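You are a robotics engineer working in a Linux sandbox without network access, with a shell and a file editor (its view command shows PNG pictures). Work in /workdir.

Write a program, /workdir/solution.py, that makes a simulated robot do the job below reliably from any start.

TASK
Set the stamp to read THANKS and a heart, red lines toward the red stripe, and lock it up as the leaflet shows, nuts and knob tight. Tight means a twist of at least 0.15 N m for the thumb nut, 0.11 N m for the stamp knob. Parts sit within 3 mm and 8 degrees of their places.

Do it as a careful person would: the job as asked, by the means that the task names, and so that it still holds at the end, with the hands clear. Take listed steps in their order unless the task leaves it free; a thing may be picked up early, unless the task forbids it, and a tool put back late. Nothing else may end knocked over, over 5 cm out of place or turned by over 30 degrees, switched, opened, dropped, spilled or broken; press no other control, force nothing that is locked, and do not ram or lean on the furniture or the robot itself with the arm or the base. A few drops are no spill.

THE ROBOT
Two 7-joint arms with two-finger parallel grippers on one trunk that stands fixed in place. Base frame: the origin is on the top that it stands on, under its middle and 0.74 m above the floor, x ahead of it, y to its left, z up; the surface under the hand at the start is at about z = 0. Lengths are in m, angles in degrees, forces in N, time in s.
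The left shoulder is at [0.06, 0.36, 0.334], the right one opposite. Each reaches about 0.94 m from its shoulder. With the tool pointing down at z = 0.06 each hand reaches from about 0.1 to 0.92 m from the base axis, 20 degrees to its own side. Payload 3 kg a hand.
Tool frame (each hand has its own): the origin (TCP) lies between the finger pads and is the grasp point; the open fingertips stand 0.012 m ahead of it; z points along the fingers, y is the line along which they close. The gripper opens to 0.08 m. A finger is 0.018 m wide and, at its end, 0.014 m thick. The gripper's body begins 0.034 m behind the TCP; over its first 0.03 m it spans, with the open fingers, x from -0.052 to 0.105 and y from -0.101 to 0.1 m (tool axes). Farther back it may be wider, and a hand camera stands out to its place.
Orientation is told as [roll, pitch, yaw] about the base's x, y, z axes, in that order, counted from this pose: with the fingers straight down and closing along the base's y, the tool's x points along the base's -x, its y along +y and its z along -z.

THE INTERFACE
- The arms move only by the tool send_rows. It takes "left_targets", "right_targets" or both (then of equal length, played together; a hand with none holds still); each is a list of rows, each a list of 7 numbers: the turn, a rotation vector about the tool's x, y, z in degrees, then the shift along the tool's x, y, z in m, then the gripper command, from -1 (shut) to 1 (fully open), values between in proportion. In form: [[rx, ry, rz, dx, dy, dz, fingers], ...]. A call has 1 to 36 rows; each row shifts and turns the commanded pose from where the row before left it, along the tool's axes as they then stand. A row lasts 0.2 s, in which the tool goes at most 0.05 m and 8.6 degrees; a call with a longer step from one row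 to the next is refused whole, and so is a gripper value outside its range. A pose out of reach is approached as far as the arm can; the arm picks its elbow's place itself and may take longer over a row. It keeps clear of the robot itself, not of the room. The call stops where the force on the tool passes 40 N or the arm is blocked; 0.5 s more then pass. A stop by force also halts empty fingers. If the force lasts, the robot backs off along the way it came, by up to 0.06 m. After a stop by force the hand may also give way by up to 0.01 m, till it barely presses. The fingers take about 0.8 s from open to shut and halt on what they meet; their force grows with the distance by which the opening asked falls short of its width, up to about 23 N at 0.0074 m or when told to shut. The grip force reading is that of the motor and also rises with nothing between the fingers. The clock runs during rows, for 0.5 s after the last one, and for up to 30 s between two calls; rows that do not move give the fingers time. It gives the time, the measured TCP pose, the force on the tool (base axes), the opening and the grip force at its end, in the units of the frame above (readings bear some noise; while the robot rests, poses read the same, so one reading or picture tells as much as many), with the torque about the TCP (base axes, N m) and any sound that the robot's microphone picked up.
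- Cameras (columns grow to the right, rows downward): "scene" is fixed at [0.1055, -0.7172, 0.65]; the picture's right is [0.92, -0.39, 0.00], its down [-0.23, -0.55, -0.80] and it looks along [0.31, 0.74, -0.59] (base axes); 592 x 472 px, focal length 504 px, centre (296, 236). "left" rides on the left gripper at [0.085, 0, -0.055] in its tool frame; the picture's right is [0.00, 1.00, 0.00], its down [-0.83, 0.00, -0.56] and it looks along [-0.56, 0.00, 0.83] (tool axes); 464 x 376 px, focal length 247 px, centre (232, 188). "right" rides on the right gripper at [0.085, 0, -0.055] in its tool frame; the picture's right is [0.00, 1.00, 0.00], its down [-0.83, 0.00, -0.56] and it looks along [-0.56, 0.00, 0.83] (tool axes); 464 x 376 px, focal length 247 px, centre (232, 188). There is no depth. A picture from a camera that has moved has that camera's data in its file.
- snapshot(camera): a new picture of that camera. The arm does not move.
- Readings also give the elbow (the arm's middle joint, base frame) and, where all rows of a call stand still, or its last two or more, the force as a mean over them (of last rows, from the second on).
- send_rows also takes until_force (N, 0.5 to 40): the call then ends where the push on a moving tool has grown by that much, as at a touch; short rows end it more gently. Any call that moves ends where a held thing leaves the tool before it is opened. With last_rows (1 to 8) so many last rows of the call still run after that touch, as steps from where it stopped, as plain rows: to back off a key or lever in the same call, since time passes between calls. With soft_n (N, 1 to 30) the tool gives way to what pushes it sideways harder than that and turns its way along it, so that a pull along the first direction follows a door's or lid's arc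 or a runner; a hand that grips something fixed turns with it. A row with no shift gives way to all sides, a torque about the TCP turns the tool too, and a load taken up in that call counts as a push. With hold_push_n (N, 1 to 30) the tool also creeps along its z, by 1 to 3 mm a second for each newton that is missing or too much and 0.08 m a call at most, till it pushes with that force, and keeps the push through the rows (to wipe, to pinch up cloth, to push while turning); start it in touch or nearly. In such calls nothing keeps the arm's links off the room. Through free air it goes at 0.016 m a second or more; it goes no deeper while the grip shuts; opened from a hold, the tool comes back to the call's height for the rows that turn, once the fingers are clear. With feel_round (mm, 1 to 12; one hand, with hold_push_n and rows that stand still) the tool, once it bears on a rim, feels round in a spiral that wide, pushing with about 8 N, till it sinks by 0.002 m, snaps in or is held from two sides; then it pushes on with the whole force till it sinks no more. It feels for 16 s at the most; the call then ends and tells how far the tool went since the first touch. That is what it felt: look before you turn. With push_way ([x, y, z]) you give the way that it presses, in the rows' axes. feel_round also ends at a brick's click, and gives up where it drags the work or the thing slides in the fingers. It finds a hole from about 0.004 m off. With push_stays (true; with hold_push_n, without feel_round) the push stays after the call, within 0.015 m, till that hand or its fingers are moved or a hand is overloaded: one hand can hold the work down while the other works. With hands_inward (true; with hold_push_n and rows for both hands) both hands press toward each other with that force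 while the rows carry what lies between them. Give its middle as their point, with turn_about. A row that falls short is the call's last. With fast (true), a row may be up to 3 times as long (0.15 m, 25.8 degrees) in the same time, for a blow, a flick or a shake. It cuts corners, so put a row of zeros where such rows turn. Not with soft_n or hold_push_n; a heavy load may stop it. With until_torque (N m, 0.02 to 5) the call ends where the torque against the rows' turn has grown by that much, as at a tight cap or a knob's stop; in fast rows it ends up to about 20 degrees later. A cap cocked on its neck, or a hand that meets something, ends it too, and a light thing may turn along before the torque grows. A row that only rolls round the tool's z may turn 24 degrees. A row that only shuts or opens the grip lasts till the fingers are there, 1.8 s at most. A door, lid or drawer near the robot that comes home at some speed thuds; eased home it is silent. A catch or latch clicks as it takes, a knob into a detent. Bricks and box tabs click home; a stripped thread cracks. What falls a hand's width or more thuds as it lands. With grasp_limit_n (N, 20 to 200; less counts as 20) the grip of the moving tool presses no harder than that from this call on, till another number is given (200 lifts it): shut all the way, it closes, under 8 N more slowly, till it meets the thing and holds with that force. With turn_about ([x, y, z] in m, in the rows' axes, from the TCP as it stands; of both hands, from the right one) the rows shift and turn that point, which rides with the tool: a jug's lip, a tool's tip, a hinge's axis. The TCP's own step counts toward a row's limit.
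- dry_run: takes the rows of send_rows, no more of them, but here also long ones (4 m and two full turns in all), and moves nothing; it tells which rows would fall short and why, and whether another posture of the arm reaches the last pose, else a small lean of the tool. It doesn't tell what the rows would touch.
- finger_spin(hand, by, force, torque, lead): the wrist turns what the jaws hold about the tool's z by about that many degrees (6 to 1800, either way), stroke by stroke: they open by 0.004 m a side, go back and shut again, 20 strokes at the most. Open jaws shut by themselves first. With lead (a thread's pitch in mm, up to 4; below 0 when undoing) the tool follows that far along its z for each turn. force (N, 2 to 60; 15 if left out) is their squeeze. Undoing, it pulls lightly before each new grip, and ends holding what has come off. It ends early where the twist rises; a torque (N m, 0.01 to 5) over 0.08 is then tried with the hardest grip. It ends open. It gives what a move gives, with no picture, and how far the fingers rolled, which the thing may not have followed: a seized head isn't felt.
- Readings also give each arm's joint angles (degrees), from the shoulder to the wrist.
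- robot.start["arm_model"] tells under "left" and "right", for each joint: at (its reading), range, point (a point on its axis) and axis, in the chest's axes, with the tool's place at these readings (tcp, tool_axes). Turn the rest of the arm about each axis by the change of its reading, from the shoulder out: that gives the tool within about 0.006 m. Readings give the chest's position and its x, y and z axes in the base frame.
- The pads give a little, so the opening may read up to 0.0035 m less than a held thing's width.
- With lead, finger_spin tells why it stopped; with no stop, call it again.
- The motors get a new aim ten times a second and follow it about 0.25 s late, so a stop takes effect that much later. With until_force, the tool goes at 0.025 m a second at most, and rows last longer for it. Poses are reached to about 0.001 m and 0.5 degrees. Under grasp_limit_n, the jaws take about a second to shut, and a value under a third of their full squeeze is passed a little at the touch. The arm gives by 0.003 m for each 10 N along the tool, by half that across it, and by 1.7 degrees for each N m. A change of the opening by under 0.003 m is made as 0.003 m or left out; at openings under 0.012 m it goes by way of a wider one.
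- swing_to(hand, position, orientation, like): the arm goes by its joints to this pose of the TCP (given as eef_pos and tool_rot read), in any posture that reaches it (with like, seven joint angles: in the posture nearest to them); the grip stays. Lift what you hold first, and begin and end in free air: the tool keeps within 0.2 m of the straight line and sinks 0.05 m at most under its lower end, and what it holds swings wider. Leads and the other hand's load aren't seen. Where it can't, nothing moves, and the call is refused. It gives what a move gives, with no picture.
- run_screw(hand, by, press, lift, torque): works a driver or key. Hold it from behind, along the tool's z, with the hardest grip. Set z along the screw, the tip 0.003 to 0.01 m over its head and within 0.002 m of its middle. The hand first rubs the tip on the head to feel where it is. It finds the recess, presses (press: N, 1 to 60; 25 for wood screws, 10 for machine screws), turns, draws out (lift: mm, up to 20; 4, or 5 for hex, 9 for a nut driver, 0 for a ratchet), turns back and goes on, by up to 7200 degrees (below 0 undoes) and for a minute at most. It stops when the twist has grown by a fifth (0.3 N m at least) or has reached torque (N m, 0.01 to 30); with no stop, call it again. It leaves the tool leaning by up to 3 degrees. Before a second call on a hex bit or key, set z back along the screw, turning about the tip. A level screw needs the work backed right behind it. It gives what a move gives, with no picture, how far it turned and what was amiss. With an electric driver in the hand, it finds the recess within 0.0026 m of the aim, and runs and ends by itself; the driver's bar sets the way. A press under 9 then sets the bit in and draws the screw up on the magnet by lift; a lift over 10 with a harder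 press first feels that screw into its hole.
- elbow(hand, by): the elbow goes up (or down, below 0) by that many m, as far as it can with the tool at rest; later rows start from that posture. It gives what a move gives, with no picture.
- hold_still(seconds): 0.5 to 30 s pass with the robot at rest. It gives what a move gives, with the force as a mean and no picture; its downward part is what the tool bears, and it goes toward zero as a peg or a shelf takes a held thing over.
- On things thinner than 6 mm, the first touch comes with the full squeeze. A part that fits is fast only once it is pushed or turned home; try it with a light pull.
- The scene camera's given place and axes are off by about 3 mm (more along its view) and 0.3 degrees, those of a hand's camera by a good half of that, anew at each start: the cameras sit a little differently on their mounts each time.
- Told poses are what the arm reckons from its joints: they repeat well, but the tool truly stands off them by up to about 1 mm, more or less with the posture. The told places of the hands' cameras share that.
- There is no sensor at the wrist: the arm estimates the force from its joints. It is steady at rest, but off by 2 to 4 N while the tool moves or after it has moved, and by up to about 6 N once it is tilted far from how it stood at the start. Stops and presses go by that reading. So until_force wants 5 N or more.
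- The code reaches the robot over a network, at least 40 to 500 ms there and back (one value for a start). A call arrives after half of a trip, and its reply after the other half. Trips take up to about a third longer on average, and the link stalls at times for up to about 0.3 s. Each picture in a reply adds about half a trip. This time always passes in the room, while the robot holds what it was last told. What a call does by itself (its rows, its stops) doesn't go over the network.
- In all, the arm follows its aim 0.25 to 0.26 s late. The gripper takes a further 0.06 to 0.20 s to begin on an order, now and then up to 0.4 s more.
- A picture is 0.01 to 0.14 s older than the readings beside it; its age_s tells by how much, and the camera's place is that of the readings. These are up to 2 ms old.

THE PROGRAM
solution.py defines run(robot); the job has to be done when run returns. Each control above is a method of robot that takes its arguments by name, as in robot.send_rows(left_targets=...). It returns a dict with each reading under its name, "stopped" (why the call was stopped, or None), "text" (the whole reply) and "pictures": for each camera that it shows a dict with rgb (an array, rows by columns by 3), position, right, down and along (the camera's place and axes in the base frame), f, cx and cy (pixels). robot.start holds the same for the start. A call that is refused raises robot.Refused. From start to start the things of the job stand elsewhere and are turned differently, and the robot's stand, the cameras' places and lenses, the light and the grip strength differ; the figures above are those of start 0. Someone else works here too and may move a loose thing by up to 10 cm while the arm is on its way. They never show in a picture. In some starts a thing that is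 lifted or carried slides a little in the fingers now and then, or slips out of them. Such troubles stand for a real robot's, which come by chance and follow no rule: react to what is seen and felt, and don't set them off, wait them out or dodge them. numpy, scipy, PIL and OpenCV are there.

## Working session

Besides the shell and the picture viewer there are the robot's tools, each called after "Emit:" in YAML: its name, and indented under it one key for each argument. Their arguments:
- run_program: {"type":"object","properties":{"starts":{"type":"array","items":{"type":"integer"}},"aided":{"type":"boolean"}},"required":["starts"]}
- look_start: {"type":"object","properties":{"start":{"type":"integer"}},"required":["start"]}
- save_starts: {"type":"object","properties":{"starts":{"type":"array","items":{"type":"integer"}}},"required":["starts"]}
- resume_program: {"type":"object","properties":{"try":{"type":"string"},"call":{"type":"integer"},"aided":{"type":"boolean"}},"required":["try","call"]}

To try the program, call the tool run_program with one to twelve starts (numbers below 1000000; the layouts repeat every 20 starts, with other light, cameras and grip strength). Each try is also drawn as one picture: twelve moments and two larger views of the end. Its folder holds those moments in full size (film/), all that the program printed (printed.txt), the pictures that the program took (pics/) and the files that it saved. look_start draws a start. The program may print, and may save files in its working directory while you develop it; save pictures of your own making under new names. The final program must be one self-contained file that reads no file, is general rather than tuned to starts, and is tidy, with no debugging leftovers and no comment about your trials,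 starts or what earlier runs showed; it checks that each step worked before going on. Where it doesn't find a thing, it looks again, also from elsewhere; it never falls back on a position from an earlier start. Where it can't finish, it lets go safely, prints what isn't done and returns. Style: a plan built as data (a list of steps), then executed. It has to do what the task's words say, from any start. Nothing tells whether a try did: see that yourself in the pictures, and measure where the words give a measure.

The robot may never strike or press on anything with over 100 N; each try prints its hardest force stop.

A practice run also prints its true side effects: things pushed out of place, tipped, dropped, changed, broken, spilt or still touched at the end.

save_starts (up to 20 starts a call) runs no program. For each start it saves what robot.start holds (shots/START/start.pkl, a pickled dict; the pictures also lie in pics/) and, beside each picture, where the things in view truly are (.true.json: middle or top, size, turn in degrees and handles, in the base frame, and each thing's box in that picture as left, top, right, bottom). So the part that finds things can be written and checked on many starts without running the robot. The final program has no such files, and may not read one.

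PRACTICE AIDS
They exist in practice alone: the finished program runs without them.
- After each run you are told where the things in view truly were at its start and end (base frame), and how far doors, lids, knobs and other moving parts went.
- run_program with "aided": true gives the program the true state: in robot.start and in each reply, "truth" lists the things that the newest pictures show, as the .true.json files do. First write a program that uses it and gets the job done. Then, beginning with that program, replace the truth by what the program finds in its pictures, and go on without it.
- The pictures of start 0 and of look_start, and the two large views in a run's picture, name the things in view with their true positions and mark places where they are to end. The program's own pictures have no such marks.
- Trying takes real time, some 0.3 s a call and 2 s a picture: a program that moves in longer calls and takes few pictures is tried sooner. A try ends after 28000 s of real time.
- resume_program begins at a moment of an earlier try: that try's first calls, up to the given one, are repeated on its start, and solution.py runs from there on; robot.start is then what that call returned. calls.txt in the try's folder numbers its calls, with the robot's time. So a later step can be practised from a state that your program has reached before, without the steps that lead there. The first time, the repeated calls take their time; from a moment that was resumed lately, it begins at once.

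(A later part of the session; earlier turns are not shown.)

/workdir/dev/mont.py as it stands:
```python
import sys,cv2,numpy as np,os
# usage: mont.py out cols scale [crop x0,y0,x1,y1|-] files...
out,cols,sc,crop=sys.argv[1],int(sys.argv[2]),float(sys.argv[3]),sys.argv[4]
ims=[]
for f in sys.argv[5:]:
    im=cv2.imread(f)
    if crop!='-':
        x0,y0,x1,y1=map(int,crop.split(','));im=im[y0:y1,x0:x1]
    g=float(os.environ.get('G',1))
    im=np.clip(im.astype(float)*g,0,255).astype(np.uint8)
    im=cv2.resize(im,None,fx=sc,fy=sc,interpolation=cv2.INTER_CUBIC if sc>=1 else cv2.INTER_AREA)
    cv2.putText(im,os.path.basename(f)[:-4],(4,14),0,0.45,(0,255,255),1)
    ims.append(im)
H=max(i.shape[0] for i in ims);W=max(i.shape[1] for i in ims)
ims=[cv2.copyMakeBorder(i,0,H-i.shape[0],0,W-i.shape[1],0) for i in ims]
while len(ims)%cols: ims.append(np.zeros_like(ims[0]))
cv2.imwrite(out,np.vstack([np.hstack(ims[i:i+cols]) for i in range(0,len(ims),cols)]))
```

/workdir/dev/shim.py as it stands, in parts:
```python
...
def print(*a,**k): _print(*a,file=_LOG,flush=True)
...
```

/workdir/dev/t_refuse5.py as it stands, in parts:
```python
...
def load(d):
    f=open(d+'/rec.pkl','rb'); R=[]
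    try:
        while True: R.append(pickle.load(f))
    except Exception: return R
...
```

```bash
cd /workdir && cat src/h_bench.py
```

```text
# ---------------------------------------------------------------- what lies where

BOARD_TOP = 0.006
# The fixtures in the frame's axes: x runs the way the stamp reads, y away from the stripe.
BOARD = box((-380, -190, -6), (380, 130, 0))
RESTS = [box((x - 4, 31, 0), (x + 4, 60, 10)) for x in (185, 305)]
BRACKETS = [box((x - 10, -27, 0), (x + 10, 27, 12)) for x in (-99, 99)]
BARS = ([box((-102, y - 6.25, 0), (102, y + 6.25, 14)) for y in (-13.75, 13.75)]
        + [box((a + 7.5, -8, 0), (b - 7.5, 8, 14)) for a, b in zip([-109.5, *WINDOWS], [*WINDOWS, 109.5])])
LEAFLET = box((-220, -4, 0), (220, 30, 300)).moved(pose((0, 0.143, -0.006), rot(0, -27)))
WALL = box((-900, 340, -6), (900, 400, 900))
# What the hands keep out of for want of a view, in the base frame: always, and till the frame is found.
BEHIND = [MAST, box((-900, -900, 0), (50, 900, 200))]
UNSEEN_ROOM = [box((120, -900, 0), (900, 900, 90)), box((480, -900, 0), (900, 900, 290)),
               box((680, -900, 0), (900, 900, 900))]


@dataclass(eq=False)
class Thing:
    shape: Shape
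    at: np.ndarray
    doubt: float = 1.0
    glyph: str = None
    sharpness: float = 0.0
    is_loose: bool = True
    last_view: View = None

    @property
    def middle(self):
        return apply(self.at, self.shape.middle)

    @property
    def solids(self):
        return self.shape.placed(self.at)


class TopView:
    """A view redrawn as the surface under the camera looks from straight above."""

    def __init__(self, view, level, step):
        reach = 1.35 * (view.eye[2] - level)
        steps = np.arange(-reach, reach, step)
        offsets = np.dstack([*np.meshgrid(steps, steps), np.zeros((len(steps),) * 2)])
        self.view, self.level, self.step = view, level, step
        self.points = offsets + (*view.eye[:2], level)
        self.pixels = view.project(self.points)
        self.shown = (self.of(view.free) > 3) & (np.linalg.norm(offsets, axis=2) < reach)

    def of(self, image):
        return sample(image, self.pixels)

    def patches(self, image, least):
        """The points of each connected patch in which an image passes a value."""
        labels, count = ndimage.label((self.of(image) > least) & self.shown)
        return (self.points[labels == index] for index in range(1, count + 1))

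    def covered(self, solids):
        """The cells that some solids hide, with a rim of 3 mm."""
        mask, eye = np.zeros(self.shown.shape, np.uint8), self.view.eye
        for solid in solids:
            rays = solid.corners - eye
            shadow = eye + rays * (self.level - eye[2]) / np.minimum(rays[:, 2:], -0.02)
            cells = (shadow - self.points[0, 0]) / self.step
            cv2.fillConvexPoly(mask, cv2.convexHull(np.int32(cells[:, :2].round())), 1)
        return ndimage.binary_dilation(mask, iterations=round(0.003 / self.step))


def towards(eye, point, height):
    """The point at some height on the line from an eye through a point."""
    return eye + (point - eye) * (height - eye[2]) / (point[2] - eye[2])


def apart(shape, a, b):
    """The mean distance between a part's points in two poses."""
    return np.linalg.norm(apply(a, shape.skin) - apply(b, shape.skin), axis=1).mean()


def coloured(shape, view, points):
    """Which points have the part's colour."""
    pixels = view.project(points)
    red, blue, light = (sample(image, pixels) for image in (view.redness, view.blueness, view.lightness))
    if shape is KNOB:
        return (red > 0.24) & (blue > -0.52) & (light < -0.6)
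    if shape is BLOCK:
        return (red > -0.03) & ((blue > -0.58) | (light < -1.1))
    return (red > -0.05) & (blue < -0.48)


def looks_like(shape, at, view):
    """Whether the part's colour fills a fitted outline; of the clear plate, the stud's."""
    body = PLATE.solids[1] if shape is PLATE else max(shape.solids, key=lambda solid: solid.half.prod())
    points = apply(at @ body.at, lattice(-0.5 * body.half, 0.5 * body.half, 0.003))
    points = points[view.shows(points)]
    return len(points) > 0 and coloured(shape, view, points).mean() > 0.45


class Bench:
    """The frame, the fixtures round it and the loose things, as last seen."""

    def __init__(self, plinths):
        self.plinths = plinths
        self.frame = None
        self.things = []

    def fixed(self, solids):
        return [solid.moved(self.frame) for solid in solids]

    def low_solids(self, things):
        fixtures = self.fixed([BOARD, *RESTS, *BRACKETS, *BARS, *FRAME.solids[1:]])
        return fixtures + [solid for thing in things for solid in thing.solids]

    def solids(self, without=None):
        if self.frame is None:
            return BEHIND + UNSEEN_ROOM
        others = [thing for thing in self.things if thing is not without]
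        return BEHIND + self.fixed([LEAFLET, WALL]) + self.low_solids(others)

    def obstacles(self, without):
        """The solids that stand on the board and round it."""
        return [solid for solid in self.solids(without) if solid.at[2, 3] > BOARD_TOP]

    def bearers(self, shape, without=None):
        """The solids on which a part may come to lie."""
        return self.low_solids(thing for thing in self.things if thing is not without
                               and (PLATE in (shape, thing.shape) or not thing.is_loose))

    def screens(self, without=None):
        """The solids that can hide something."""
        return self.low_solids([]) + self.opaque(without)

    def opaque(self, without=None):
        return [solid for thing in self.things if thing is not without for solid in thing.solids[thing.shape.is_clear:]]

    # -- the frame

    def find_frame(self, view):
        """Looks for the red stripe, and for the frame along it."""
        top, best = TopView(view, BOARD_TOP + 0.014, 0.001), 0.68
        for points in (patch for least in (0.55, 0.35, 0.15) for patch in top.patches(view.redness, least)):
            middle = points.mean(0)
            along = np.linalg.svd(points - middle, full_matrices=False)[2][0]
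            for turn in (0, 180) if 0.11 < np.ptp(points @ along) < 0.13 else ():
                guess = pose(middle, rot(2, heading(along) + turn)) @ pose((0, 0.0165, -0.014))
                at, support = search(FRAME, [guess], view, 0.005, leeway((3, 3, 0.1), (0.01, 0.01, 2)))
                if support > best and Trace(view, FRAME, at).share > 0.7:
                    self.frame, best = at, support

    def refit_frame(self, view, place):
        """Measures the frame anew, so that it is right at the given place in its own axes."""
        at, support = search(FRAME, [self.frame], view, 0.003, leeway((3, 3, 0.7), (0.3, 0.3, 0.7)), self.opaque())
        if support < 0.3:
            raise Setback("the frame is not to be seen in its place")
        level = pose(self.frame[:3, 3], rot(2, heading(at[:3, 0])))
        self.frame = shifted(level, (apply(at, place) - apply(level, place)) * (1, 1, 0))

    def stud_offset(self, view):
        """How far the stud of the plate, which has some play, stands off the frame's middle."""
        expected = self.frame @ pose((0, 0, 0.03))
        at, support = search(KNOB_STUD, [expected], view, 0.004, leeway((2, 2, 0.05), 0.01), self.opaque())
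        return (at - expected)[:3, 3] * (1, 1, 0) * (support > 0.5)

    # -- resting poses

    def settled(self, shape, at, eye, without=None):
        """A pose eased into a natural rest, and along the line of sight to a likely height."""
        up = at[2, :3]
        lean = min(shape.tilts, key=lambda degrees: abs(degrees - tilt(at)))
        bearing = 90 * round(heading(up) / 90) if shape is BLOCK else heading(up)
        ease = pose(shape.middle, turn_onto(rot(2, bearing) @ rot(1, lean) @ UP, up)) @ pose(-shape.middle)
        if apart(shape, at @ ease, at) < 0.0014:
            at = at @ ease
        skin = apply(at, shape.skin)
        least = (floor(self.fixed([BOARD]), skin, -0.0025) - skin[:, 2]).max()
        most = (floor(self.bearers(shape, without), skin, 0.0025) - skin[:, 2]).max()
        sight = eye - apply(at, shape.middle)
        return shifted(at, sight * min(least, most, key=abs) / max(sight[2], 0.5 * np.linalg.norm(sight)))

    def rests_of_plate(self, stud, eye, yaws, without):
        """Poses of the plate with its stud seen at a place, borne by whatever is under it."""
        underside, solids = PLATE.skin[PLATE.skin[:, 2] < 0.001], self.bearers(PLATE, without)
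        poses = []
        for yaw, grow in itertools.product(yaws, (-0.002, 0.002)):
            flat = pose(stud * (1, 1, 0), rot(2, yaw))
            heights = floor(solids, apply(flat, underside), grow)
            faces = ConvexHull(np.vstack([underside + heights[:, None] * UP, -UP])).equations
            face = min(faces[faces[:, 2] > 0.1], key=lambda face: -face[3] / face[2])
            at = flat @ pose(-face[3] / face[2] * UP, turn_onto(UP, face[:3]))
            middle = apply(at, PLATE.middle)
            at = shifted(at, towards(eye, stud, middle[2]) - middle)
            if not poses or apart(PLATE, at, poses[-1]) > 0.001:
                poses.append(at)
        return poses

    def rests(self, shape, spot, eye, without):
        """Poses in which a part may rest, seen at a spot."""
        if shape is PLATE:
            return self.rests_of_plate(spot, eye, range(0, 180, 3), without)
        poses, under = [], spot + lattice((-0.01, -0.01, 0), (0.01, 0.01, 0), 0.02)
        for level, lean in itertools.product({*floor(self.bearers(shape, without), under).round(3)}, shape.tilts):
            yaws = range(0, 360, 15) if lean % 180 else range(0, 90, 15) if shape is BLOCK else [0]
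            middle = towards(eye, spot, apply(shape.resting(level * UP, lean, 0), shape.middle)[2])
            poses += [shape.resting(np.r_[middle[:2], level], lean, yaw) for yaw in yaws]
        return poses

    # -- finding and following things

    def spots(self, view):
        """Places that stand out from their surroundings and that nothing known explains."""
        top = TopView(view, 0.015, 0.0015)
        nearest = ndimage.distance_transform_edt(~top.shown, return_distances=False, return_indices=True)
        colours = top.of(np.dstack([view.lightness, 2 * view.redness, 2 * view.blueness]))[tuple(nearest)]
        usual = (cv2.medianBlur(np.uint8(np.clip(50 * colours + 150, 0, 255)), 45) - 150.0) / 50
        known = BEHIND + self.plinths + self.fixed([LEAFLET, *RESTS, *BRACKETS]) + self.opaque()
        bare_frame = top.covered(self.fixed(FRAME.solids)) & (colours[..., 2] > -0.36)
        unknown = top.shown & ~top.covered(known) & ~bare_frame
        oddness = blurred(np.minimum(np.linalg.norm(colours - usual, axis=2), 1) * unknown, 3.5)
        peaks = (oddness == ndimage.maximum_filter(oddness, 13)) & (oddness > 0.15)
        return top.points[peaks][np.argsort(-oddness[peaks])]

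    def fitted(self, shape, guesses, view, reach, without):
        """The best resting pose near some guesses, and its support: 0 if it can't be the part."""
        screens, tipping = self.screens(without), 0.3 if shape is PLATE else 3
        at, _ = search(shape, guesses, view, reach, leeway((5, 5, 0.5), (tipping, tipping, 8)), screens)
        at = self.settled(shape, at, view.eye, without)
        at, support = fit(shape, at, view, leeway((3, 3, 0.1), (0.1, 0.1, 5)), screens, (2, 1.2))
        core = apply(at, (shape.middle + shape.skin) / 2)
        is_real = (Trace(view, shape, at, screens).share > 0.4 and looks_like(shape, at, view)
                   and clearance(screens, core).min() > -0.001)
        return at, support if is_real else 0.0

    def identified(self, spot, view, without=None):
        """The part that best explains a spot, with its pose and support."""
        around = spot + np.array(list(itertools.product(range(-14, 15, 2), range(-14, 15, 2), [0]))) / 1000
        best = None, None, 0.0
        for shape, cells, reach in ((BLOCK, 20, 0.016), (NUT, 30, 0.012), (KNOB, 40, 0.02), (PLATE, 6, 0.005)):
            if coloured(shape, view, around).sum() >= cells:
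                at, support = self.fitted(shape, self.rests(shape, spot, view.eye, without), view, reach, without)
                if support > max(shape.enough, best[2]):
                    best = shape, at, support
        return best

    def record(self, thing, at, view):
        """Takes a sighting, unless a better one of the thing in the same place is known."""
        thing.last_view, doubt = view, view.doubt(apply(at, thing.shape.middle))
        if apart(thing.shape, at, thing.at) > 1.5 * max(doubt, thing.doubt):
            thing.doubt, thing.sharpness = 1.0, 0.0
        reading = read_label(view, at, self.screens(thing)) if thing.shape is BLOCK else None
        if reading and reading[2] > 0.7 * thing.sharpness:
            thing.glyph, quarters, thing.sharpness = reading
            at, thing.at = at @ quarters, thing.at @ quarters
        if doubt < 1.2 * thing.doubt:
            thing.at, thing.doubt = at, doubt

    def follow(self, thing, view):
        """Fits a known thing anew where a view shows its place, and forgets it if it is gone."""
        shape, guesses = thing.shape, [thing.at]
        share, doubt = Trace(view, shape, thing.at, self.screens(thing)).share, view.doubt(thing.middle)
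        if share < 0.45 or doubt > 0.0045:
            return
        if shape is PLATE:
            guesses = self.rests_of_plate(thing.middle, view.eye, [heading(thing.at[:3, 0])], thing)
        at, support = self.fitted(shape, guesses, view, 0.004, thing)
        if support < 0.75:
            other, other_at, other_support = self.identified(thing.middle, view, thing)
            if other_support > support + 0.06:
                at, support = other_at, other_support
                thing.shape, thing.at, thing.doubt, thing.sharpness = other, at, 1.0, 0.0
        if support > thing.shape.enough - 0.1:
            self.record(thing, at, view)
        elif share > 0.75:
            self.things.remove(thing)

    def notice(self, view):
        """Brings what is known up to date with a view."""
        if self.frame is None:
            self.find_frame(view)
        if self.frame is None:
            return
        for thing in [thing for thing in self.things if thing.is_loose]:
            self.follow(thing, view)
        for spot in self.spots(view):
            if view.shows(spot[None], self.opaque())[0]:
                shape, at, _ = self.identified(spot, view)
                if shape:
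                    self.things.append(Thing(shape, at))
                    self.record(self.things[-1], at, view)
```

```bash
cd /workdir && P=runs/032_start214/pics; python3 dev/mont.py /tmp/m.png 3 0.9 - $P/359_right.png $P/361_right.png $P/365_left.png $P/370_left.png $P/375_left.png $P/377_left.png $P/382_left.png $P/386_left.png $P/470_left.png; cat $P/470_left.json; cat src/e_shapes.py | sed -n 1,163p
```

```text
{"position": [0.3105, -0.3446, 0.1746], "right": [-0.4983, 0.867, -0.0012], "down": [0.8531, 0.4906, 0.1774], "along": [0.1543, 0.0873, -0.9841], "f": 247.2, "cx": 232.0, "cy": 188.0, "age_s": 0.021}

# ---------------------------------------------------------------- shapes and their edges

ANY, BRIGHT, DARK, RED, BRASS, BLUE = range(6)
POINT, TANGENT, INWARD, FACE_A, FACE_B = (slice(i, i + 3) for i in range(0, 15, 3))
CUE = 15


def edge_rows(points, tangent, inward, face_a, face_b, cue):
    """Samples of an edge. The cue names what the side called inward has more of."""
    columns = np.broadcast_arrays(points, tangent, inward, face_a, face_b)
    return np.hstack(columns + (np.full((len(points), 1), cue),))


def segment(start, end, inward, face_a, face_b, cue=ANY, step=2.0):
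    """Samples between two points given in mm."""
    start, end = np.array(start, float), np.array(end, float)
    count = max(2, round(np.linalg.norm(end - start) / step))
    points = start + np.outer((np.arange(count) + 0.5) / count, end - start)
    return edge_rows(points / 1000, unit(end - start), inward, face_a, face_b, cue)


def rectangle(low, high, z, cue=ANY, side=0, up=1, step=2.0):
    """The rim of a level face; side is 1 on a body, -1 round a hole and 0 round a print."""
    corners = [(low[0], low[1], z), (high[0], low[1], z), (high[0], high[1], z), (low[0], high[1], z)]
    rows = []
    for start, end in zip(corners, corners[1:] + corners[:1]):
        inward = np.cross(UP, unit(np.subtract(end, start)))
        rows.append(segment(start, end, inward, up * UP, -inward if side > 0 else up * UP, cue, step))
    return np.vstack(rows)


def cube_edges(half, bottom, top, with_top=True):
    rows = [rectangle((-half, -half), (half, half), bottom, side=1, up=-1)]
    if with_top:
        rows.append(rectangle((-half, -half), (half, half), top, side=1))
    for x, y in itertools.product((-1, 1), repeat=2):
        rows.append(segment((x * half, y * half, bottom), (x * half, y * half, top),
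                            (-x, -y, 0), (x, 0, 0), (0, y, 0)))
    return np.vstack(rows)


def circle(radius, z, cue=ANY, up=1, x=0.0, is_rim=False, step=2.0):
    a = np.linspace(0, 2 * np.pi, max(12, round(2 * np.pi * radius / step)), endpoint=False)
    out = np.stack([np.cos(a), np.sin(a), 0 * a], 1)
    return edge_rows((radius * out + (x, 0, z)) / 1000, np.cross(UP, out), -out, up * UP,
                     out if is_rim else up * UP, cue)


def silhouette(solid, eye, cue):
    """The outline of a turned body as an eye sees it, both in the part's axes."""
    profile = np.vstack([(0, solid.profile[0, 1]), solid.profile, (0, solid.profile[-1, 1])])
    eye = eye - solid.at[:3, 3]
    far, bearing = np.hypot(eye[0], eye[1]), np.arctan2(eye[1], eye[0])
    along = np.diff(profile, axis=0)
    normals = unit(along[:, ::-1] * (1, -1))

    def facing(i, a):
        return normals[i, 0] * (far * np.cos(a) - profile[i, 0]) + normals[i, 1] * (eye[2] - profile[i, 1])

    def lifted(pairs, a):
        r, z, a = np.broadcast_arrays(pairs[..., 0], pairs[..., 1], a + bearing)
        return np.stack([r * np.cos(a), r * np.sin(a), z], -1)

    rows = [np.zeros((0, 16))]
    for i in range(1, len(along)):
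        if normals[i - 1, 0] * normals[i, 1] > normals[i - 1, 1] * normals[i, 0]:
            a = np.linspace(-np.pi, np.pi, max(12, round(profile[i, 0] * 3200)), endpoint=False)
            a = a[facing(i - 1, a) * facing(i, a) < 0]
            rows.append(edge_rows(lifted(profile[i], a), lifted(np.array([1, 0]), a + np.pi / 2),
                                  -lifted(normals[i - 1] + normals[i], a), 0 * UP, 0 * UP, cue))
        count = round(np.linalg.norm(along[i]) / 0.0018)
        if count and facing(i, 0) * facing(i, np.pi) < 0:
            a = np.arccos(-facing(i, np.pi / 2) / (normals[i, 0] * far))
            pairs = profile[i] + np.outer((np.arange(count) + 0.5) / count, along[i])
            rows += [edge_rows(lifted(pairs, b), lifted(unit(along[i]), b), -lifted(normals[i], b),
                               0 * UP, 0 * UP, cue) for b in (a, -a)]
    rows = np.vstack(rows)
    rows[:, POINT] += solid.at[:3, 3]
    return rows


@dataclass(eq=False)
class Shape:
    """A part's bodies and edges, the origin amid its underside, and the tilts it can rest at."""
    name: str
    solids: list
    edges: np.ndarray = field(default_factory=lambda: np.zeros((0, 16)))
    round_cue: int = ANY
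    is_clear: bool = False
    tilts: tuple = (0,)
    enough: float = 0.66

    def outline(self, eye):
        """The samples of edges that face an eye, which is given in the part's axes."""
        sight = unit(eye - self.edges[:, POINT])
        a, b = ((self.edges[:, face] * sight).sum(1) for face in (FACE_A, FACE_B))
        rows = [self.edges[a * b < 0 if self.is_clear else np.maximum(a, b) > 0.1]]
        rows += [silhouette(solid, eye, self.round_cue) for solid in self.solids if solid.profile is not None]
        return np.vstack(rows)

    def placed(self, at):
        return [solid.moved(at) for solid in self.solids]

    def resting(self, spot, lean, bearing):
        """The pose in which the part rests, tilted toward a bearing, with its middle over a spot."""
        turn = rot(2, bearing) @ rot(1, lean)
        return pose(spot - ((self.skin - self.middle) @ turn[2]).min() * UP, turn) @ pose(-self.middle)

    @cached_property
    def middle(self):
        return (self.skin.min(0) + self.skin.max(0)) / 2

    @cached_property
    def skin(self):
        """Points all over the part."""
        points = []
        for solid in self.solids:
            if solid.profile is None:
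                local = lattice(-solid.half, solid.half, 0.006)
            else:
                local = np.vstack([rot(2, np.arange(0, 360, 30)) @ (r, 0, z) for r, z in solid.profile])
            points.append(apply(solid.at, local))
        return np.vstack(points)


WINDOWS = np.arange(-3, 4) * 21.0
STUDS = (-88.0, 88.0)
BLOCK = Shape(
    "block", [box((-9, -9, 14), (9, 9, 30)), box((-7, -7, 0), (7, 7, 14))],
    np.vstack([cube_edges(8.72, 14, 29.8), cube_edges(6.88, 2, 14, with_top=False),
               rectangle((-8.2, -8.2), (8.2, 8.2), 30, BRIGHT),
               rectangle((-6.4, -6.4), (6.4, 6.4), 0.5, RED, side=1, up=-1)]), tilts=(0, 90, 180), enough=0.5)
NUT = Shape(
    "nut", [turned([(7, 0), (7, 3), (11.8, 5), (11.8, 12.3), (11.2, 13)])],
    np.vstack([circle(3, 13, DARK), circle(3, 0, DARK, up=-1), circle(11.4, 12.8)]), BRASS,
    tilts=(0, 48, 90, 180))
KNOB = Shape(
    "knob", [turned([(10.7, 0), (10.7, 3), (7.7, 9.6), (7.4, 14.3), (16.4, 26), (16.5, 36.5), (12.6, 41), (8.5, 44)])],
    circle(3, 0, DARK, up=-1), tilts=(0, 76, 180))
PLATE = Shape(
    "plate", [box((-102, -18, 0), (102, 18, 6)), turned([(5, 6), (5, 8), (3, 8.1), (3, 16.3), (2.3, 17)])],
    np.vstack([rectangle((-102, -18), (102, 18), z, BLUE, side=1, up=up, step=4.0) for z, up in ((0, -1), (6, 1))]),
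    BRASS, is_clear=True)
KNOB_STUD = Shape("stud", PLATE.solids[1:], round_cue=BRASS)
FRAME = Shape(
    "frame", [box((-102, -20, 0), (102, 20, 14))]
    + [turned([(8, 14), (8, 30), (3, 30.1), (3, 44.2), (2.3, 44.9)], x) for x in STUDS],
    np.vstack([rectangle((-102, -20), (102, 20), 14, side=1, step=5.0),
               rectangle((-60, -18.4), (60, -14.6), 14, RED, step=5.0)]
              + [rectangle((x - 7.25, -7.25), (x + 7.25, 7.25), 14, DARK, step=5.0) for x in WINDOWS]))


def pads_shape(opening):
    """The edges of the fingers' dark pads, in the tool's axes."""
    edges, x, rear, tip, back = [], 8.8, -7.9, 9.8, -5.6
    for side in (-1, 1):
        inner, outer = side * (500 * opening + 2.5), side * (500 * opening + 9.4)
        edges += [segment((x, inner, tip), (x, outer - side, tip), -UP, (1, 0, 0), (1, 0, 0), DARK, 1),
                  segment((rear, inner, back), (rear, outer - 2 * side, back), (1, 0, 0), -UP, -UP, DARK, 1),
                  segment((x, outer, tip - 1), (x, outer, back + 2), (0, -side, 0), (1, 0, 0), (1, 0, 0), DARK, 1)]
    return Shape("pads", [], np.vstack(edges))
```

View /tmp/m.png

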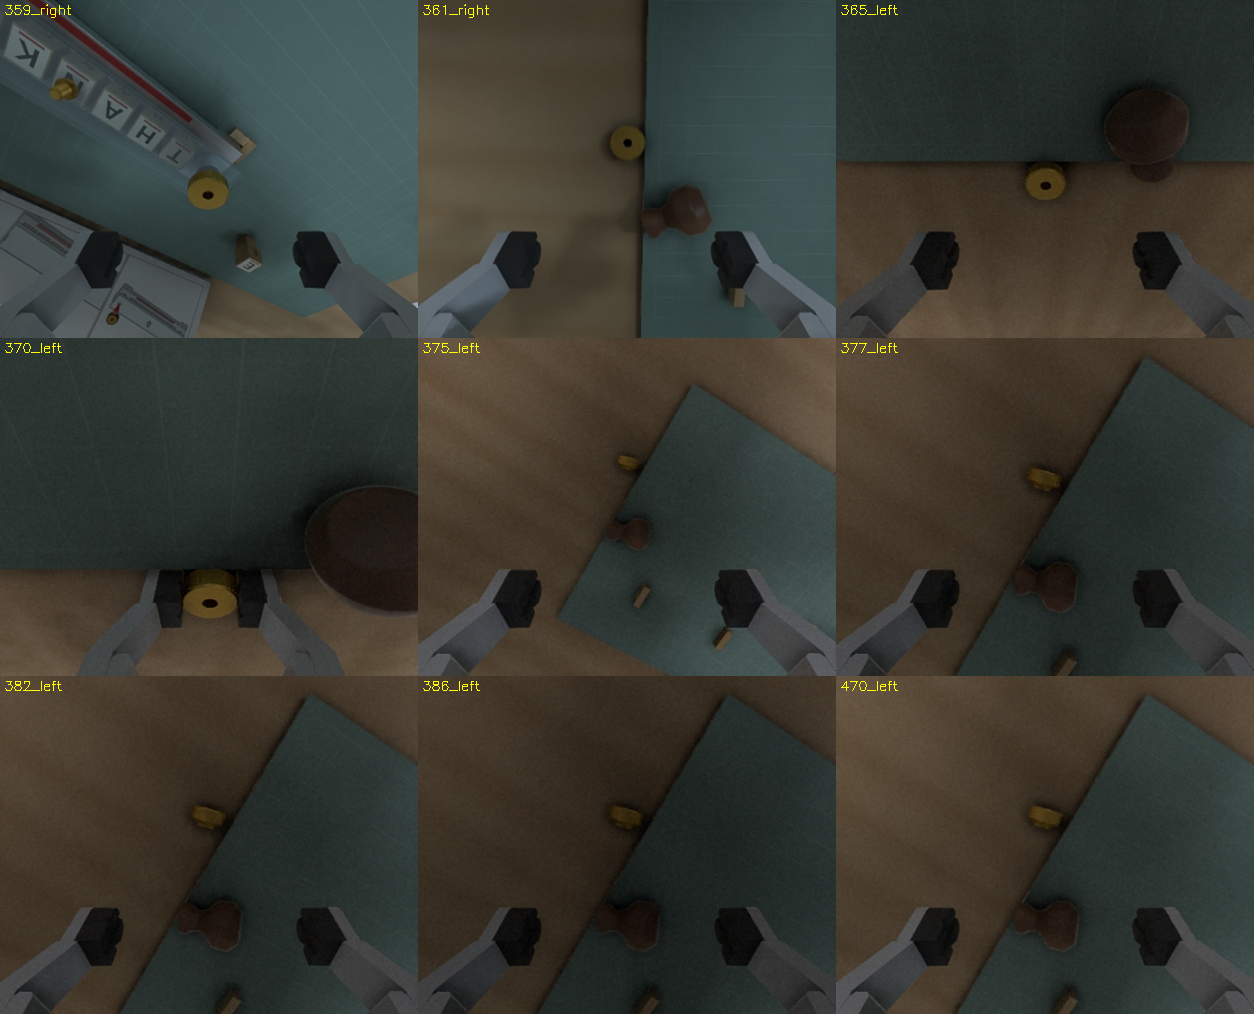

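```bash
cd /workdir && P=runs/032_start564/pics; ls $P/*.png | tail -48 | xargs -n1 basename | tr '\n' ' '; echo; grep -n finger_spin runs/032_start564/calls.txt | tr '\n' ';'
```

```text
280_right.png 285_right.png 288_right.png 293_right.png 296_right.png 302_right.png 304_right.png 309_left.png 314_left.png 316_left.png 319_left.png 322_left.png 336_left.png 338_left.png 340_left.png 344_left.png 347_left.png 354_left.png 357_left.png 364_left.png 367_left.png 376_left.png 379_left.png 387_left.png 389_left.png 397_left.png 400_left.png 408_left.png 415_right.png 423_right.png 429_left.png 434_left.png 436_left.png 438_left.png 447_left.png 450_left.png 455_left.png 457_left.png 460_left.png 463_left.png 480_left.png 482_left.png 484_left.png 489_left.png 491_left.png 495_left.png 498_left.png 514_left.png 
287:287 548.3 s finger_spin;289:289 625.6 s finger_spin;421:421 944.2 s finger_spin;423:423 1004.8 s finger_spin;425:425 1029.9 s finger_spin;452:452 1152.6 s finger_spin;454:454 1217.2 s finger_spin;456:456 1255.0 s finger_spin;
```

```bash
cd /workdir && P=runs/032_start564/pics; python3 dev/mont.py /tmp/m.png 4 0.68 - $P/{336,338,340,344,347,354,357,364,367,376,379,387,389,397,400,408}_left.png $P/{415,423}_right.png $P/{429,434,436,438,447,450}_left.png; for n in 338 340 344 347 354 357 364 367 376 379 387 389 397 400 408; do python3 -c "
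import json;j=json.load(open('$P/${n}_left.json'));print($n,j['position'],j['along'])"; done
```

```text
338 [0.2869, -0.2977, 0.1741] [0.159, 0.0901, -0.9832]
340 [0.213, -0.2941, 0.125] [0.5612, 0.0005, -0.8278]
344 [0.2317, -0.3209, 0.1742] [0.1772, 0.0041, -0.9842]
347 [0.231, -0.3495, 0.1695] [-0.0391, -0.0892, -0.9953]
354 [0.2333, -0.3252, 0.1744] [0.1522, 0.0856, -0.9846]
357 [0.2818, -0.2286, 0.0788] [-0.3435, -0.8314, -0.4367]
364 [0.233, -0.3251, 0.1737] [0.1514, 0.0866, -0.9847]
367 [0.2252, -0.364, 0.1634] [0.028, 0.0658, -0.9975]
376 [0.232, -0.3201, 0.1744] [0.1814, -0.0032, -0.9834]
379 [0.2376, -0.3331, 0.1725] [-0.1023, -0.2519, -0.9623]
387 [0.2328, -0.3254, 0.1745] [0.1518, 0.087, -0.9846]
389 [0.2816, -0.2289, 0.0782] [-0.3426, -0.8316, -0.4372]
397 [0.2332, -0.325, 0.1737] [0.1577, 0.0887, -0.9835]
400 [0.225, -0.3636, 0.1622] [0.0314, 0.0675, -0.9972]
408 [0.2319, -0.3208, 0.1741] [0.1809, 0.0024, -0.9835]
```

View /tmp/m.png

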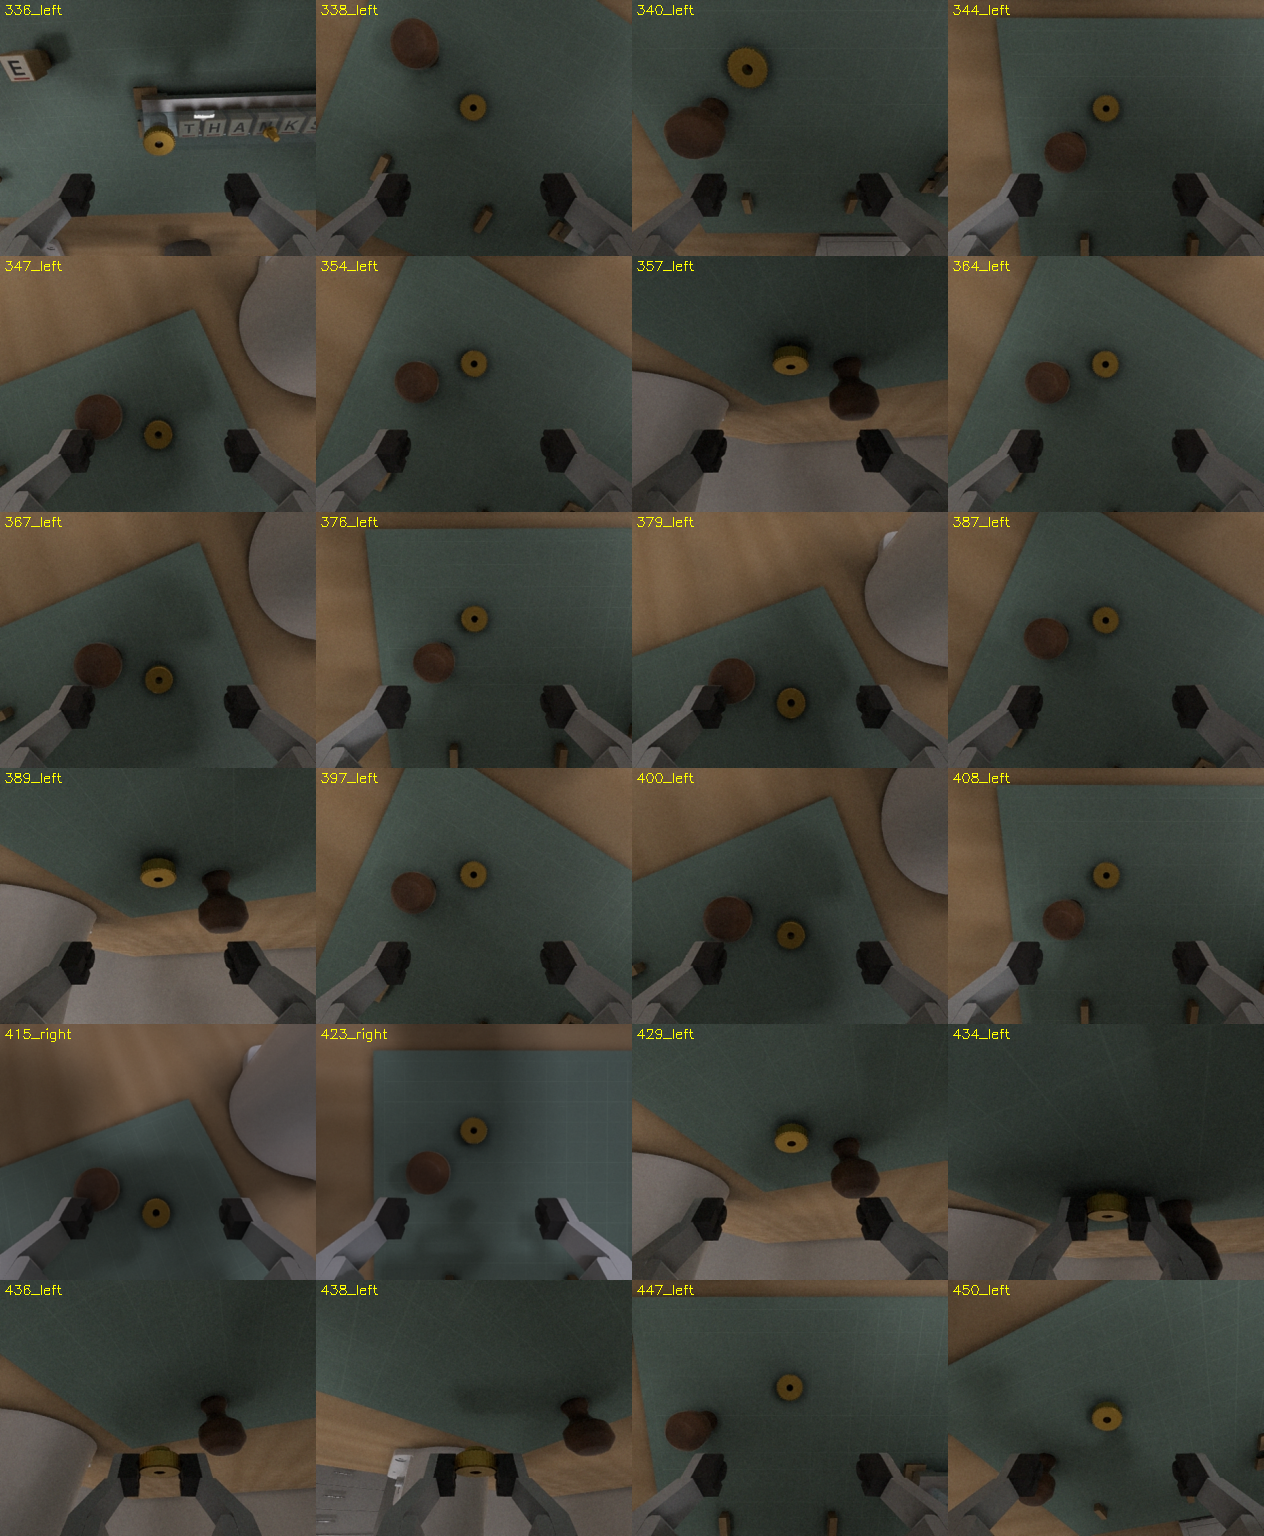

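```bash
cd /workdir && cat src/b_geometry.py | sed -n 55,152p; grep -n -A26 'def hand_points' src/*.py | cut -d- -f3- | cut -c1-150; cat dev/t_plan3.py
```

```text
    return Rotation.from_rotvec(unit(np.cross(a, b)) * np.radians(angle(a, b))).as_matrix()


def tilt(m):
    return angle(m[:3, 2], UP)


def gap(a, b):
    """Distance and angle between two poses."""
    turn = Rotation.from_matrix(a[:3, :3].T @ b[:3, :3]).magnitude()
    return float(np.linalg.norm(a[:3, 3] - b[:3, 3])), float(np.degrees(turn))


def heading(v):
    return float(np.degrees(np.arctan2(v[1], v[0])))


def wrap(degrees, low=-180.0):
    return (degrees - low) % 360 + low


def tool_pose(place, yaw=0.0, pitch=0.0):
    """A tool pointing down; a pitch above 0 raises the camera's side."""
    return pose(place, rot(2, yaw) @ rot(1, pitch) @ DOWNWARD)


def lattice(low, high, step):
    """Points on the faces of a box."""
    axes = [np.linspace(a, b, max(2, int(np.ceil((b - a) / step)) + 1)) for a, b in zip(low, high)]
    points = np.array(list(itertools.product(*axes)))
    return points[(np.isclose(points, low) | np.isclose(points, high)).any(1)]


@dataclass
class Solid:
    """A box or, with a profile of (radius, height) pairs, a turned body round its own z."""
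    at: np.ndarray
    half: np.ndarray
    profile: np.ndarray = None

    def moved(self, by):
        return Solid(by @ self.at, self.half, self.profile)

    @property
    def extent(self):
        return np.abs(self.at[:3, :3]) @ self.half

    @property
    def corners(self):
        return apply(self.at, self.half * list(itertools.product((-1, 1), repeat=3)))

    def distance(self, points):
        local = (points - self.at[:3, 3]) @ self.at[:3, :3]
        over = np.abs(local) - self.half
        if self.profile is not None:
            radius = np.interp(local[:, 2], self.profile[:, 1], self.profile[:, 0])
            over[:, 0] = np.hypot(local[:, 0], local[:, 1]) - radius
            over[:, 1] = -1
        return np.linalg.norm(np.maximum(over, 0), axis=1) + np.minimum(over.max(1), 0)


def box(low, high):
    """A box between two corners, given in mm."""
    low, high = np.array(low) / 1000, np.array(high) / 1000
    return Solid(pose((low + high) / 2), (high - low) / 2)


def turned(profile, x=0.0):
    """A turned body from (radius, height) pairs in mm, from the bottom up."""
    profile = np.array(profile) / 1000
    middle, radius = (profile[0, 1] + profile[-1, 1]) / 2, profile[:, 0].max()
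    half = np.array([radius, radius, profile[-1, 1] - middle])
    return Solid(pose((x / 1000, 0, middle)), half, profile - (0, middle))


def clearance(solids, points, reach=0.05, table=True):
    """Distance of points from the solids and the table's plane; exact where under the reach."""
    flat = points.reshape(-1, 3)
    nearest = flat[:, 2].copy() if table else np.full(len(flat), reach)
    low, high = flat.min(0, initial=9) - reach, flat.max(0, initial=-9) + reach
    for solid in solids:
        middle, extent = solid.at[:3, 3], solid.extent
        if (middle + extent > low).all() and (middle - extent < high).all():
            nearest = np.minimum(nearest, solid.distance(flat))
    return nearest.reshape(points.shape[:-1])


def floor(solids, points, grow=0.0):
    """The height of the solids' tops under some points, with their outlines grown a little."""
    heights = np.zeros(len(points))
    low, high = points.min(0)[:2] - 0.01, points.max(0)[:2] + 0.01
    for solid in solids:
        middle, extent = solid.at[:3, 3], solid.extent
        if ((middle + extent)[:2] > low).all() and ((middle - extent)[:2] < high).all():
            under = solid.distance(points * (1, 1, 0) + middle * UP) < grow
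            heights[under] = np.maximum(heights[under], middle[2] + extent[2])
    return heights

src/c_kinematics.py:33:def hand_points(opening):
    finger = FINGER + (0, opening / 2, 0)
    return np.vstack([finger, finger * (1, -1, 1), HAND_BODY])


class Chain:
    """Forward and inverse kinematics of one arm, in the joint angles that it reads."""

    def __init__(self, model, chest):
        self.shoulder = np.array(model["point"][0]) + chest
        self.plinth = PLINTH.moved(pose(self.shoulder * (1, 1, 0)))
        self.low, self.high = np.array(model["range"]).T
        self.high[3], self.low[4], self.high[4] = MOST_FOLDED, -MOST_ROLLED, MOST_ROLLED
        side = np.sign(model["axis"][0][2])
        self.signs = np.array([side, 1, side, 1, side, 1, side])

    def frames(self, joints):
        """Axes and origins of the six links, for an array of postures."""
        q = np.atleast_2d(joints) * self.signs
        upper = rot(2, q[:, 0]) @ rot(1, q[:, 1]) @ rot(2, q[:, 2])
        fore = upper @ rot(1, q[:, 3])
        rolled = fore @ rot(2, q[:, 4])
        wrist = rolled @ rot(1, q[:, 5])
        root = np.broadcast_to(self.shoulder, (len(q), 3))
        elbow = root + upper @ UPPER_ARM
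        centre = elbow + fore @ FOREARM
        axes = [rot(2, q[:, 0]), upper, fore, rolled, wrist, wrist @ rot(2, q[:, 6])]
import sys;sys.path.insert(0,'/workdir/dev')
from plan0 import *
import json
def layout(n):
    T={}
    for c in('scene','left','right'):
        for t in json.load(open(f'/workdir/shots/{n}/pics/000_{c}.true.json'))['things']: T[(t['name'],tuple(t['centre']))]=t
    return list(T.values())
def simulate(job,thing,step):
    """plays the transfers without physics"""
    out=''
    for k in range(6):
        t=time.time()
        try: g=job.choose_grip(thing,step)
        except Setback: return out+' FAIL'
        hold=pinched(thing,g.tool,g.width); sol=job.bench.solids(thing)
        for d in job.destinations:
            r=reached(g.arm,d(hold,g.opening),sol,HOVER,g.posture)
            if r: break
        thing.at=r.tool@hold; out+=f" {g.arm.name[0]}{angle(g.tool[:3,2],-UP):.0f}>{angle(r.tool[:3,2],-UP):.0f}(t{tilt(thing.at):.0f},{time.time()-t:.0f}s)"
        if r.is_seat: return out
        thing.at=shifted(thing.at,-.001*UP)
    return out+' LOOP'
if __name__=='__main__':
  rng=np.random.default_rng(int(sys.argv[1]))
  for n in map(int,sys.argv[3:]):
    job,st=fake_job(n); b=job.bench; L=layout(n); fr=[t for t in L if 'frame' in t['name']]
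    if not fr: continue
    b.frame=pose((*fr[0]['centre'][:2],.006),rot(2,-90))
    base=[Thing(BLOCK,BLOCK.resting(np.r_[t['centre'][:2],.006],0,t['yaw'])) for t in L if 'block' in t['name']]
    for kind in sys.argv[2].split(','):
        shape,step={'b':(BLOCK,PLAN[rng.integers(7)]),'n':(NUT,PLAN[8]),'k':(KNOB,PLAN[10])}[kind[0]]
        while True:
            at=shape.resting(apply(b.frame,(rng.uniform(-.35,.35),rng.uniform(-.17,.11),0)),int(kind[1:]),rng.uniform(0,360))
            b.things=list(base if shape is BLOCK else base[:2])
            if clearance(b.obstacles(None),apply(at,shape.skin),table=False).min()>.005: break
        th=Thing(shape,at,glyph=step.glyph,sharpness=1); b.things.append(th); p=apply(inverse(b.frame),th.middle)
        print(n,kind,p[:2].round(2),simulate(job,th,step),flush=True)
```

```bash
cd /workdir && sed -n 1,75p src/f_view.py; cat dev/build.py; cat dev/ed.py; ls dev
```

```text
# ---------------------------------------------------------------- pictures

FINGER_PIECES = ([(0, 0.012), (0.0135, 0.012), (0.0145, -0.0055), (0, -0.0055)],
                 [(0.007, -0.005), (0.015, -0.005), (0.027, -0.022), (0.015, -0.022)],
                 [(0.009, -0.021), (0.027, -0.021), (0.04, -0.036), (0.009, -0.036)])
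WHITE_SPOTS = ((0.013, -0.01), (0.014, -0.0115), (0.015, -0.013), (0.017, -0.016))
RAY_STEPS = np.array([1.5, 3, 5, 8, 12, 17, 23, 30, 38, 48])[:, None, None] / 1000


def told_pose(picture):
    axes = np.array([picture["right"], picture["down"], picture["along"]], float).T
    return pose(picture["position"], Rotation.from_matrix(axes).as_matrix())


def sample(image, pixels):
    """Interpolated values of an image at an array of pixels."""
    flat = (pixels.reshape(-1, 2) - 0.5).astype(np.float32)
    rows = np.pad(flat, ((0, 64 - len(flat) % 64), (0, 0))).reshape(-1, 64, 2)
    values = cv2.remap(image, rows, None, cv2.INTER_LINEAR, borderMode=cv2.BORDER_REPLICATE)
    return values.reshape((-1,) + image.shape[2:])[:len(flat)].reshape(pixels.shape[:-1] + image.shape[2:])


def blurred(image, sigma):
    return cv2.GaussianBlur(image, (0, 0), sigma)


def gradient(image):
    return np.dstack([cv2.Scharr(image, cv2.CV_32F, *order) / 32 for order in ((1, 0), (0, 1))])


class View:
    """A hand camera's picture, its colours taken relative to those of the white fingers."""

    def __init__(self, picture, tool, mount, opening):
        self.tool, self.opening, self.camera = tool, opening, tool @ mount
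        self.focal, self.centre = picture["f"], np.array([picture["cx"], picture["cy"]])
        raw = np.asarray(picture["rgb"], np.float32)[..., :3] + 2
        spots = [(0.0095, side * (opening / 2 + y), z) for side in (-1, 1) for y, z in WHITE_SPOTS]
        self.rgb = raw / np.median(sample(blurred(raw, 1.5), self.project(apply(tool, spots))), axis=0)
        logs = np.log(blurred(self.rgb, 0.9))
        self.redness, self.blueness = logs[..., 0] - logs[..., 1], logs[..., 2] - logs[..., 1]
        self.lightness = logs.mean(2)

    @property
    def eye(self):
        return self.camera[:3, 3]

    def project(self, points):
        local = (points - self.eye) @ self.camera[:3, :3]
        return self.centre + self.focal * local[..., :2] / np.maximum(local[..., 2:], 1e-4)

    def on_level(self, pixels, height):
        """Where the rays through some pixels meet a level plane."""
        pixels = (np.asarray(pixels) - self.centre) / self.focal
        rays = np.concatenate([pixels, np.ones_like(pixels[..., :1])], -1) @ self.camera[:3, :3].T
        return self.eye + rays * (height - self.eye[2]) / np.minimum(rays[..., 2:], -1e-3)

    def doubt(self, point):
        """How far off this view may place something that rests at a point."""
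        sight = self.eye - point
        return 0.001 + 0.008 * (sight @ sight) / max(sight[2], 0.001)

    def shows(self, points, screens=(), margin=2.5):
        """Which points lie in the picture, behind none of the solids and a margin off the fingers."""
        pixels = self.project(points)
        shown = (sample(self.free, pixels) >= margin) & ((pixels > 2) & (pixels < 2 * self.centre - 2)).all(1)
        rays = points[shown] + RAY_STEPS * unit(self.eye - points[shown])
        shown[shown] = clearance(screens, rays, 0).min(0) > -0.0004
        return shown

    @cached_property
    def free(self):
        """Each pixel's distance from the fingers and the picture's border."""
import sys,glob
a=sys.argv[1:]
src=''.join(open(f).read() for f in sorted(glob.glob('/workdir/src/*.py')))
if a and a[0]=='final': out=src.rstrip()+'\n'
else: out=src+''.join(open(f).read() for f in a)+open('/workdir/dev/shim.py').read()
compile(out,'solution.py','exec')
open('/workdir/solution.py','w').write(out)
def sub(f,a,b,n=1):
    f='/workdir/src/'+f+'.py'; s=open(f).read(); assert s.count(a)==n,(f,a,s.count(a)); open(f,'w').write(s.replace(a,b))
def between(f,a,b,new):
    f='/workdir/src/'+f+'.py'; s=open(f).read(); i=s.index(a); j=s.index(b,i); open(f,'w').write(s[:i]+new+s[j:])
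base0.py
base1.py
build.py
d1.pkl
d2.pkl
data.py
dig.py
ed.py
kin0.py
l1
l2
labels.pkl
mont.py
patches.pkl
plan0.py
pv.py
rec.py
replay.py
seg.sh
shim.py
state.py
t_bench.py
t_cams.py
t_cand.py
t_det.py
t_det2.py
t_err.py
t_feel.py
t_fix.py
t_flip.py
t_flip2.py
t_foot.py
t_foot2.py
t_frame.py
t_geom.py
t_hold.py
t_hold2.py
t_hold3.py
t_hold4.py
t_k49.py
t_kin.py
t_knob.py
t_knob2.py
t_label.py
t_label0.py
t_label2.py
t_label3.py
t_lying.py
t_mount.py
t_one.py
t_plan1.py
t_plan2.py
t_plan3.py
t_plate0.py
t_ref.py
t_ref2.py
t_ref3.py
t_ref4.py
t_ref5.py
t_ref6.py
t_ref7.py
t_refuse.py
t_refuse2.py
t_refuse5.py
t_seat.py
t_slide.py
t_spin.py
t_swing.py
t_told.py
track.py
x_common.py
x_data.py
x_log.py
x_mech.py
x_probe.py
x_swing.py
```

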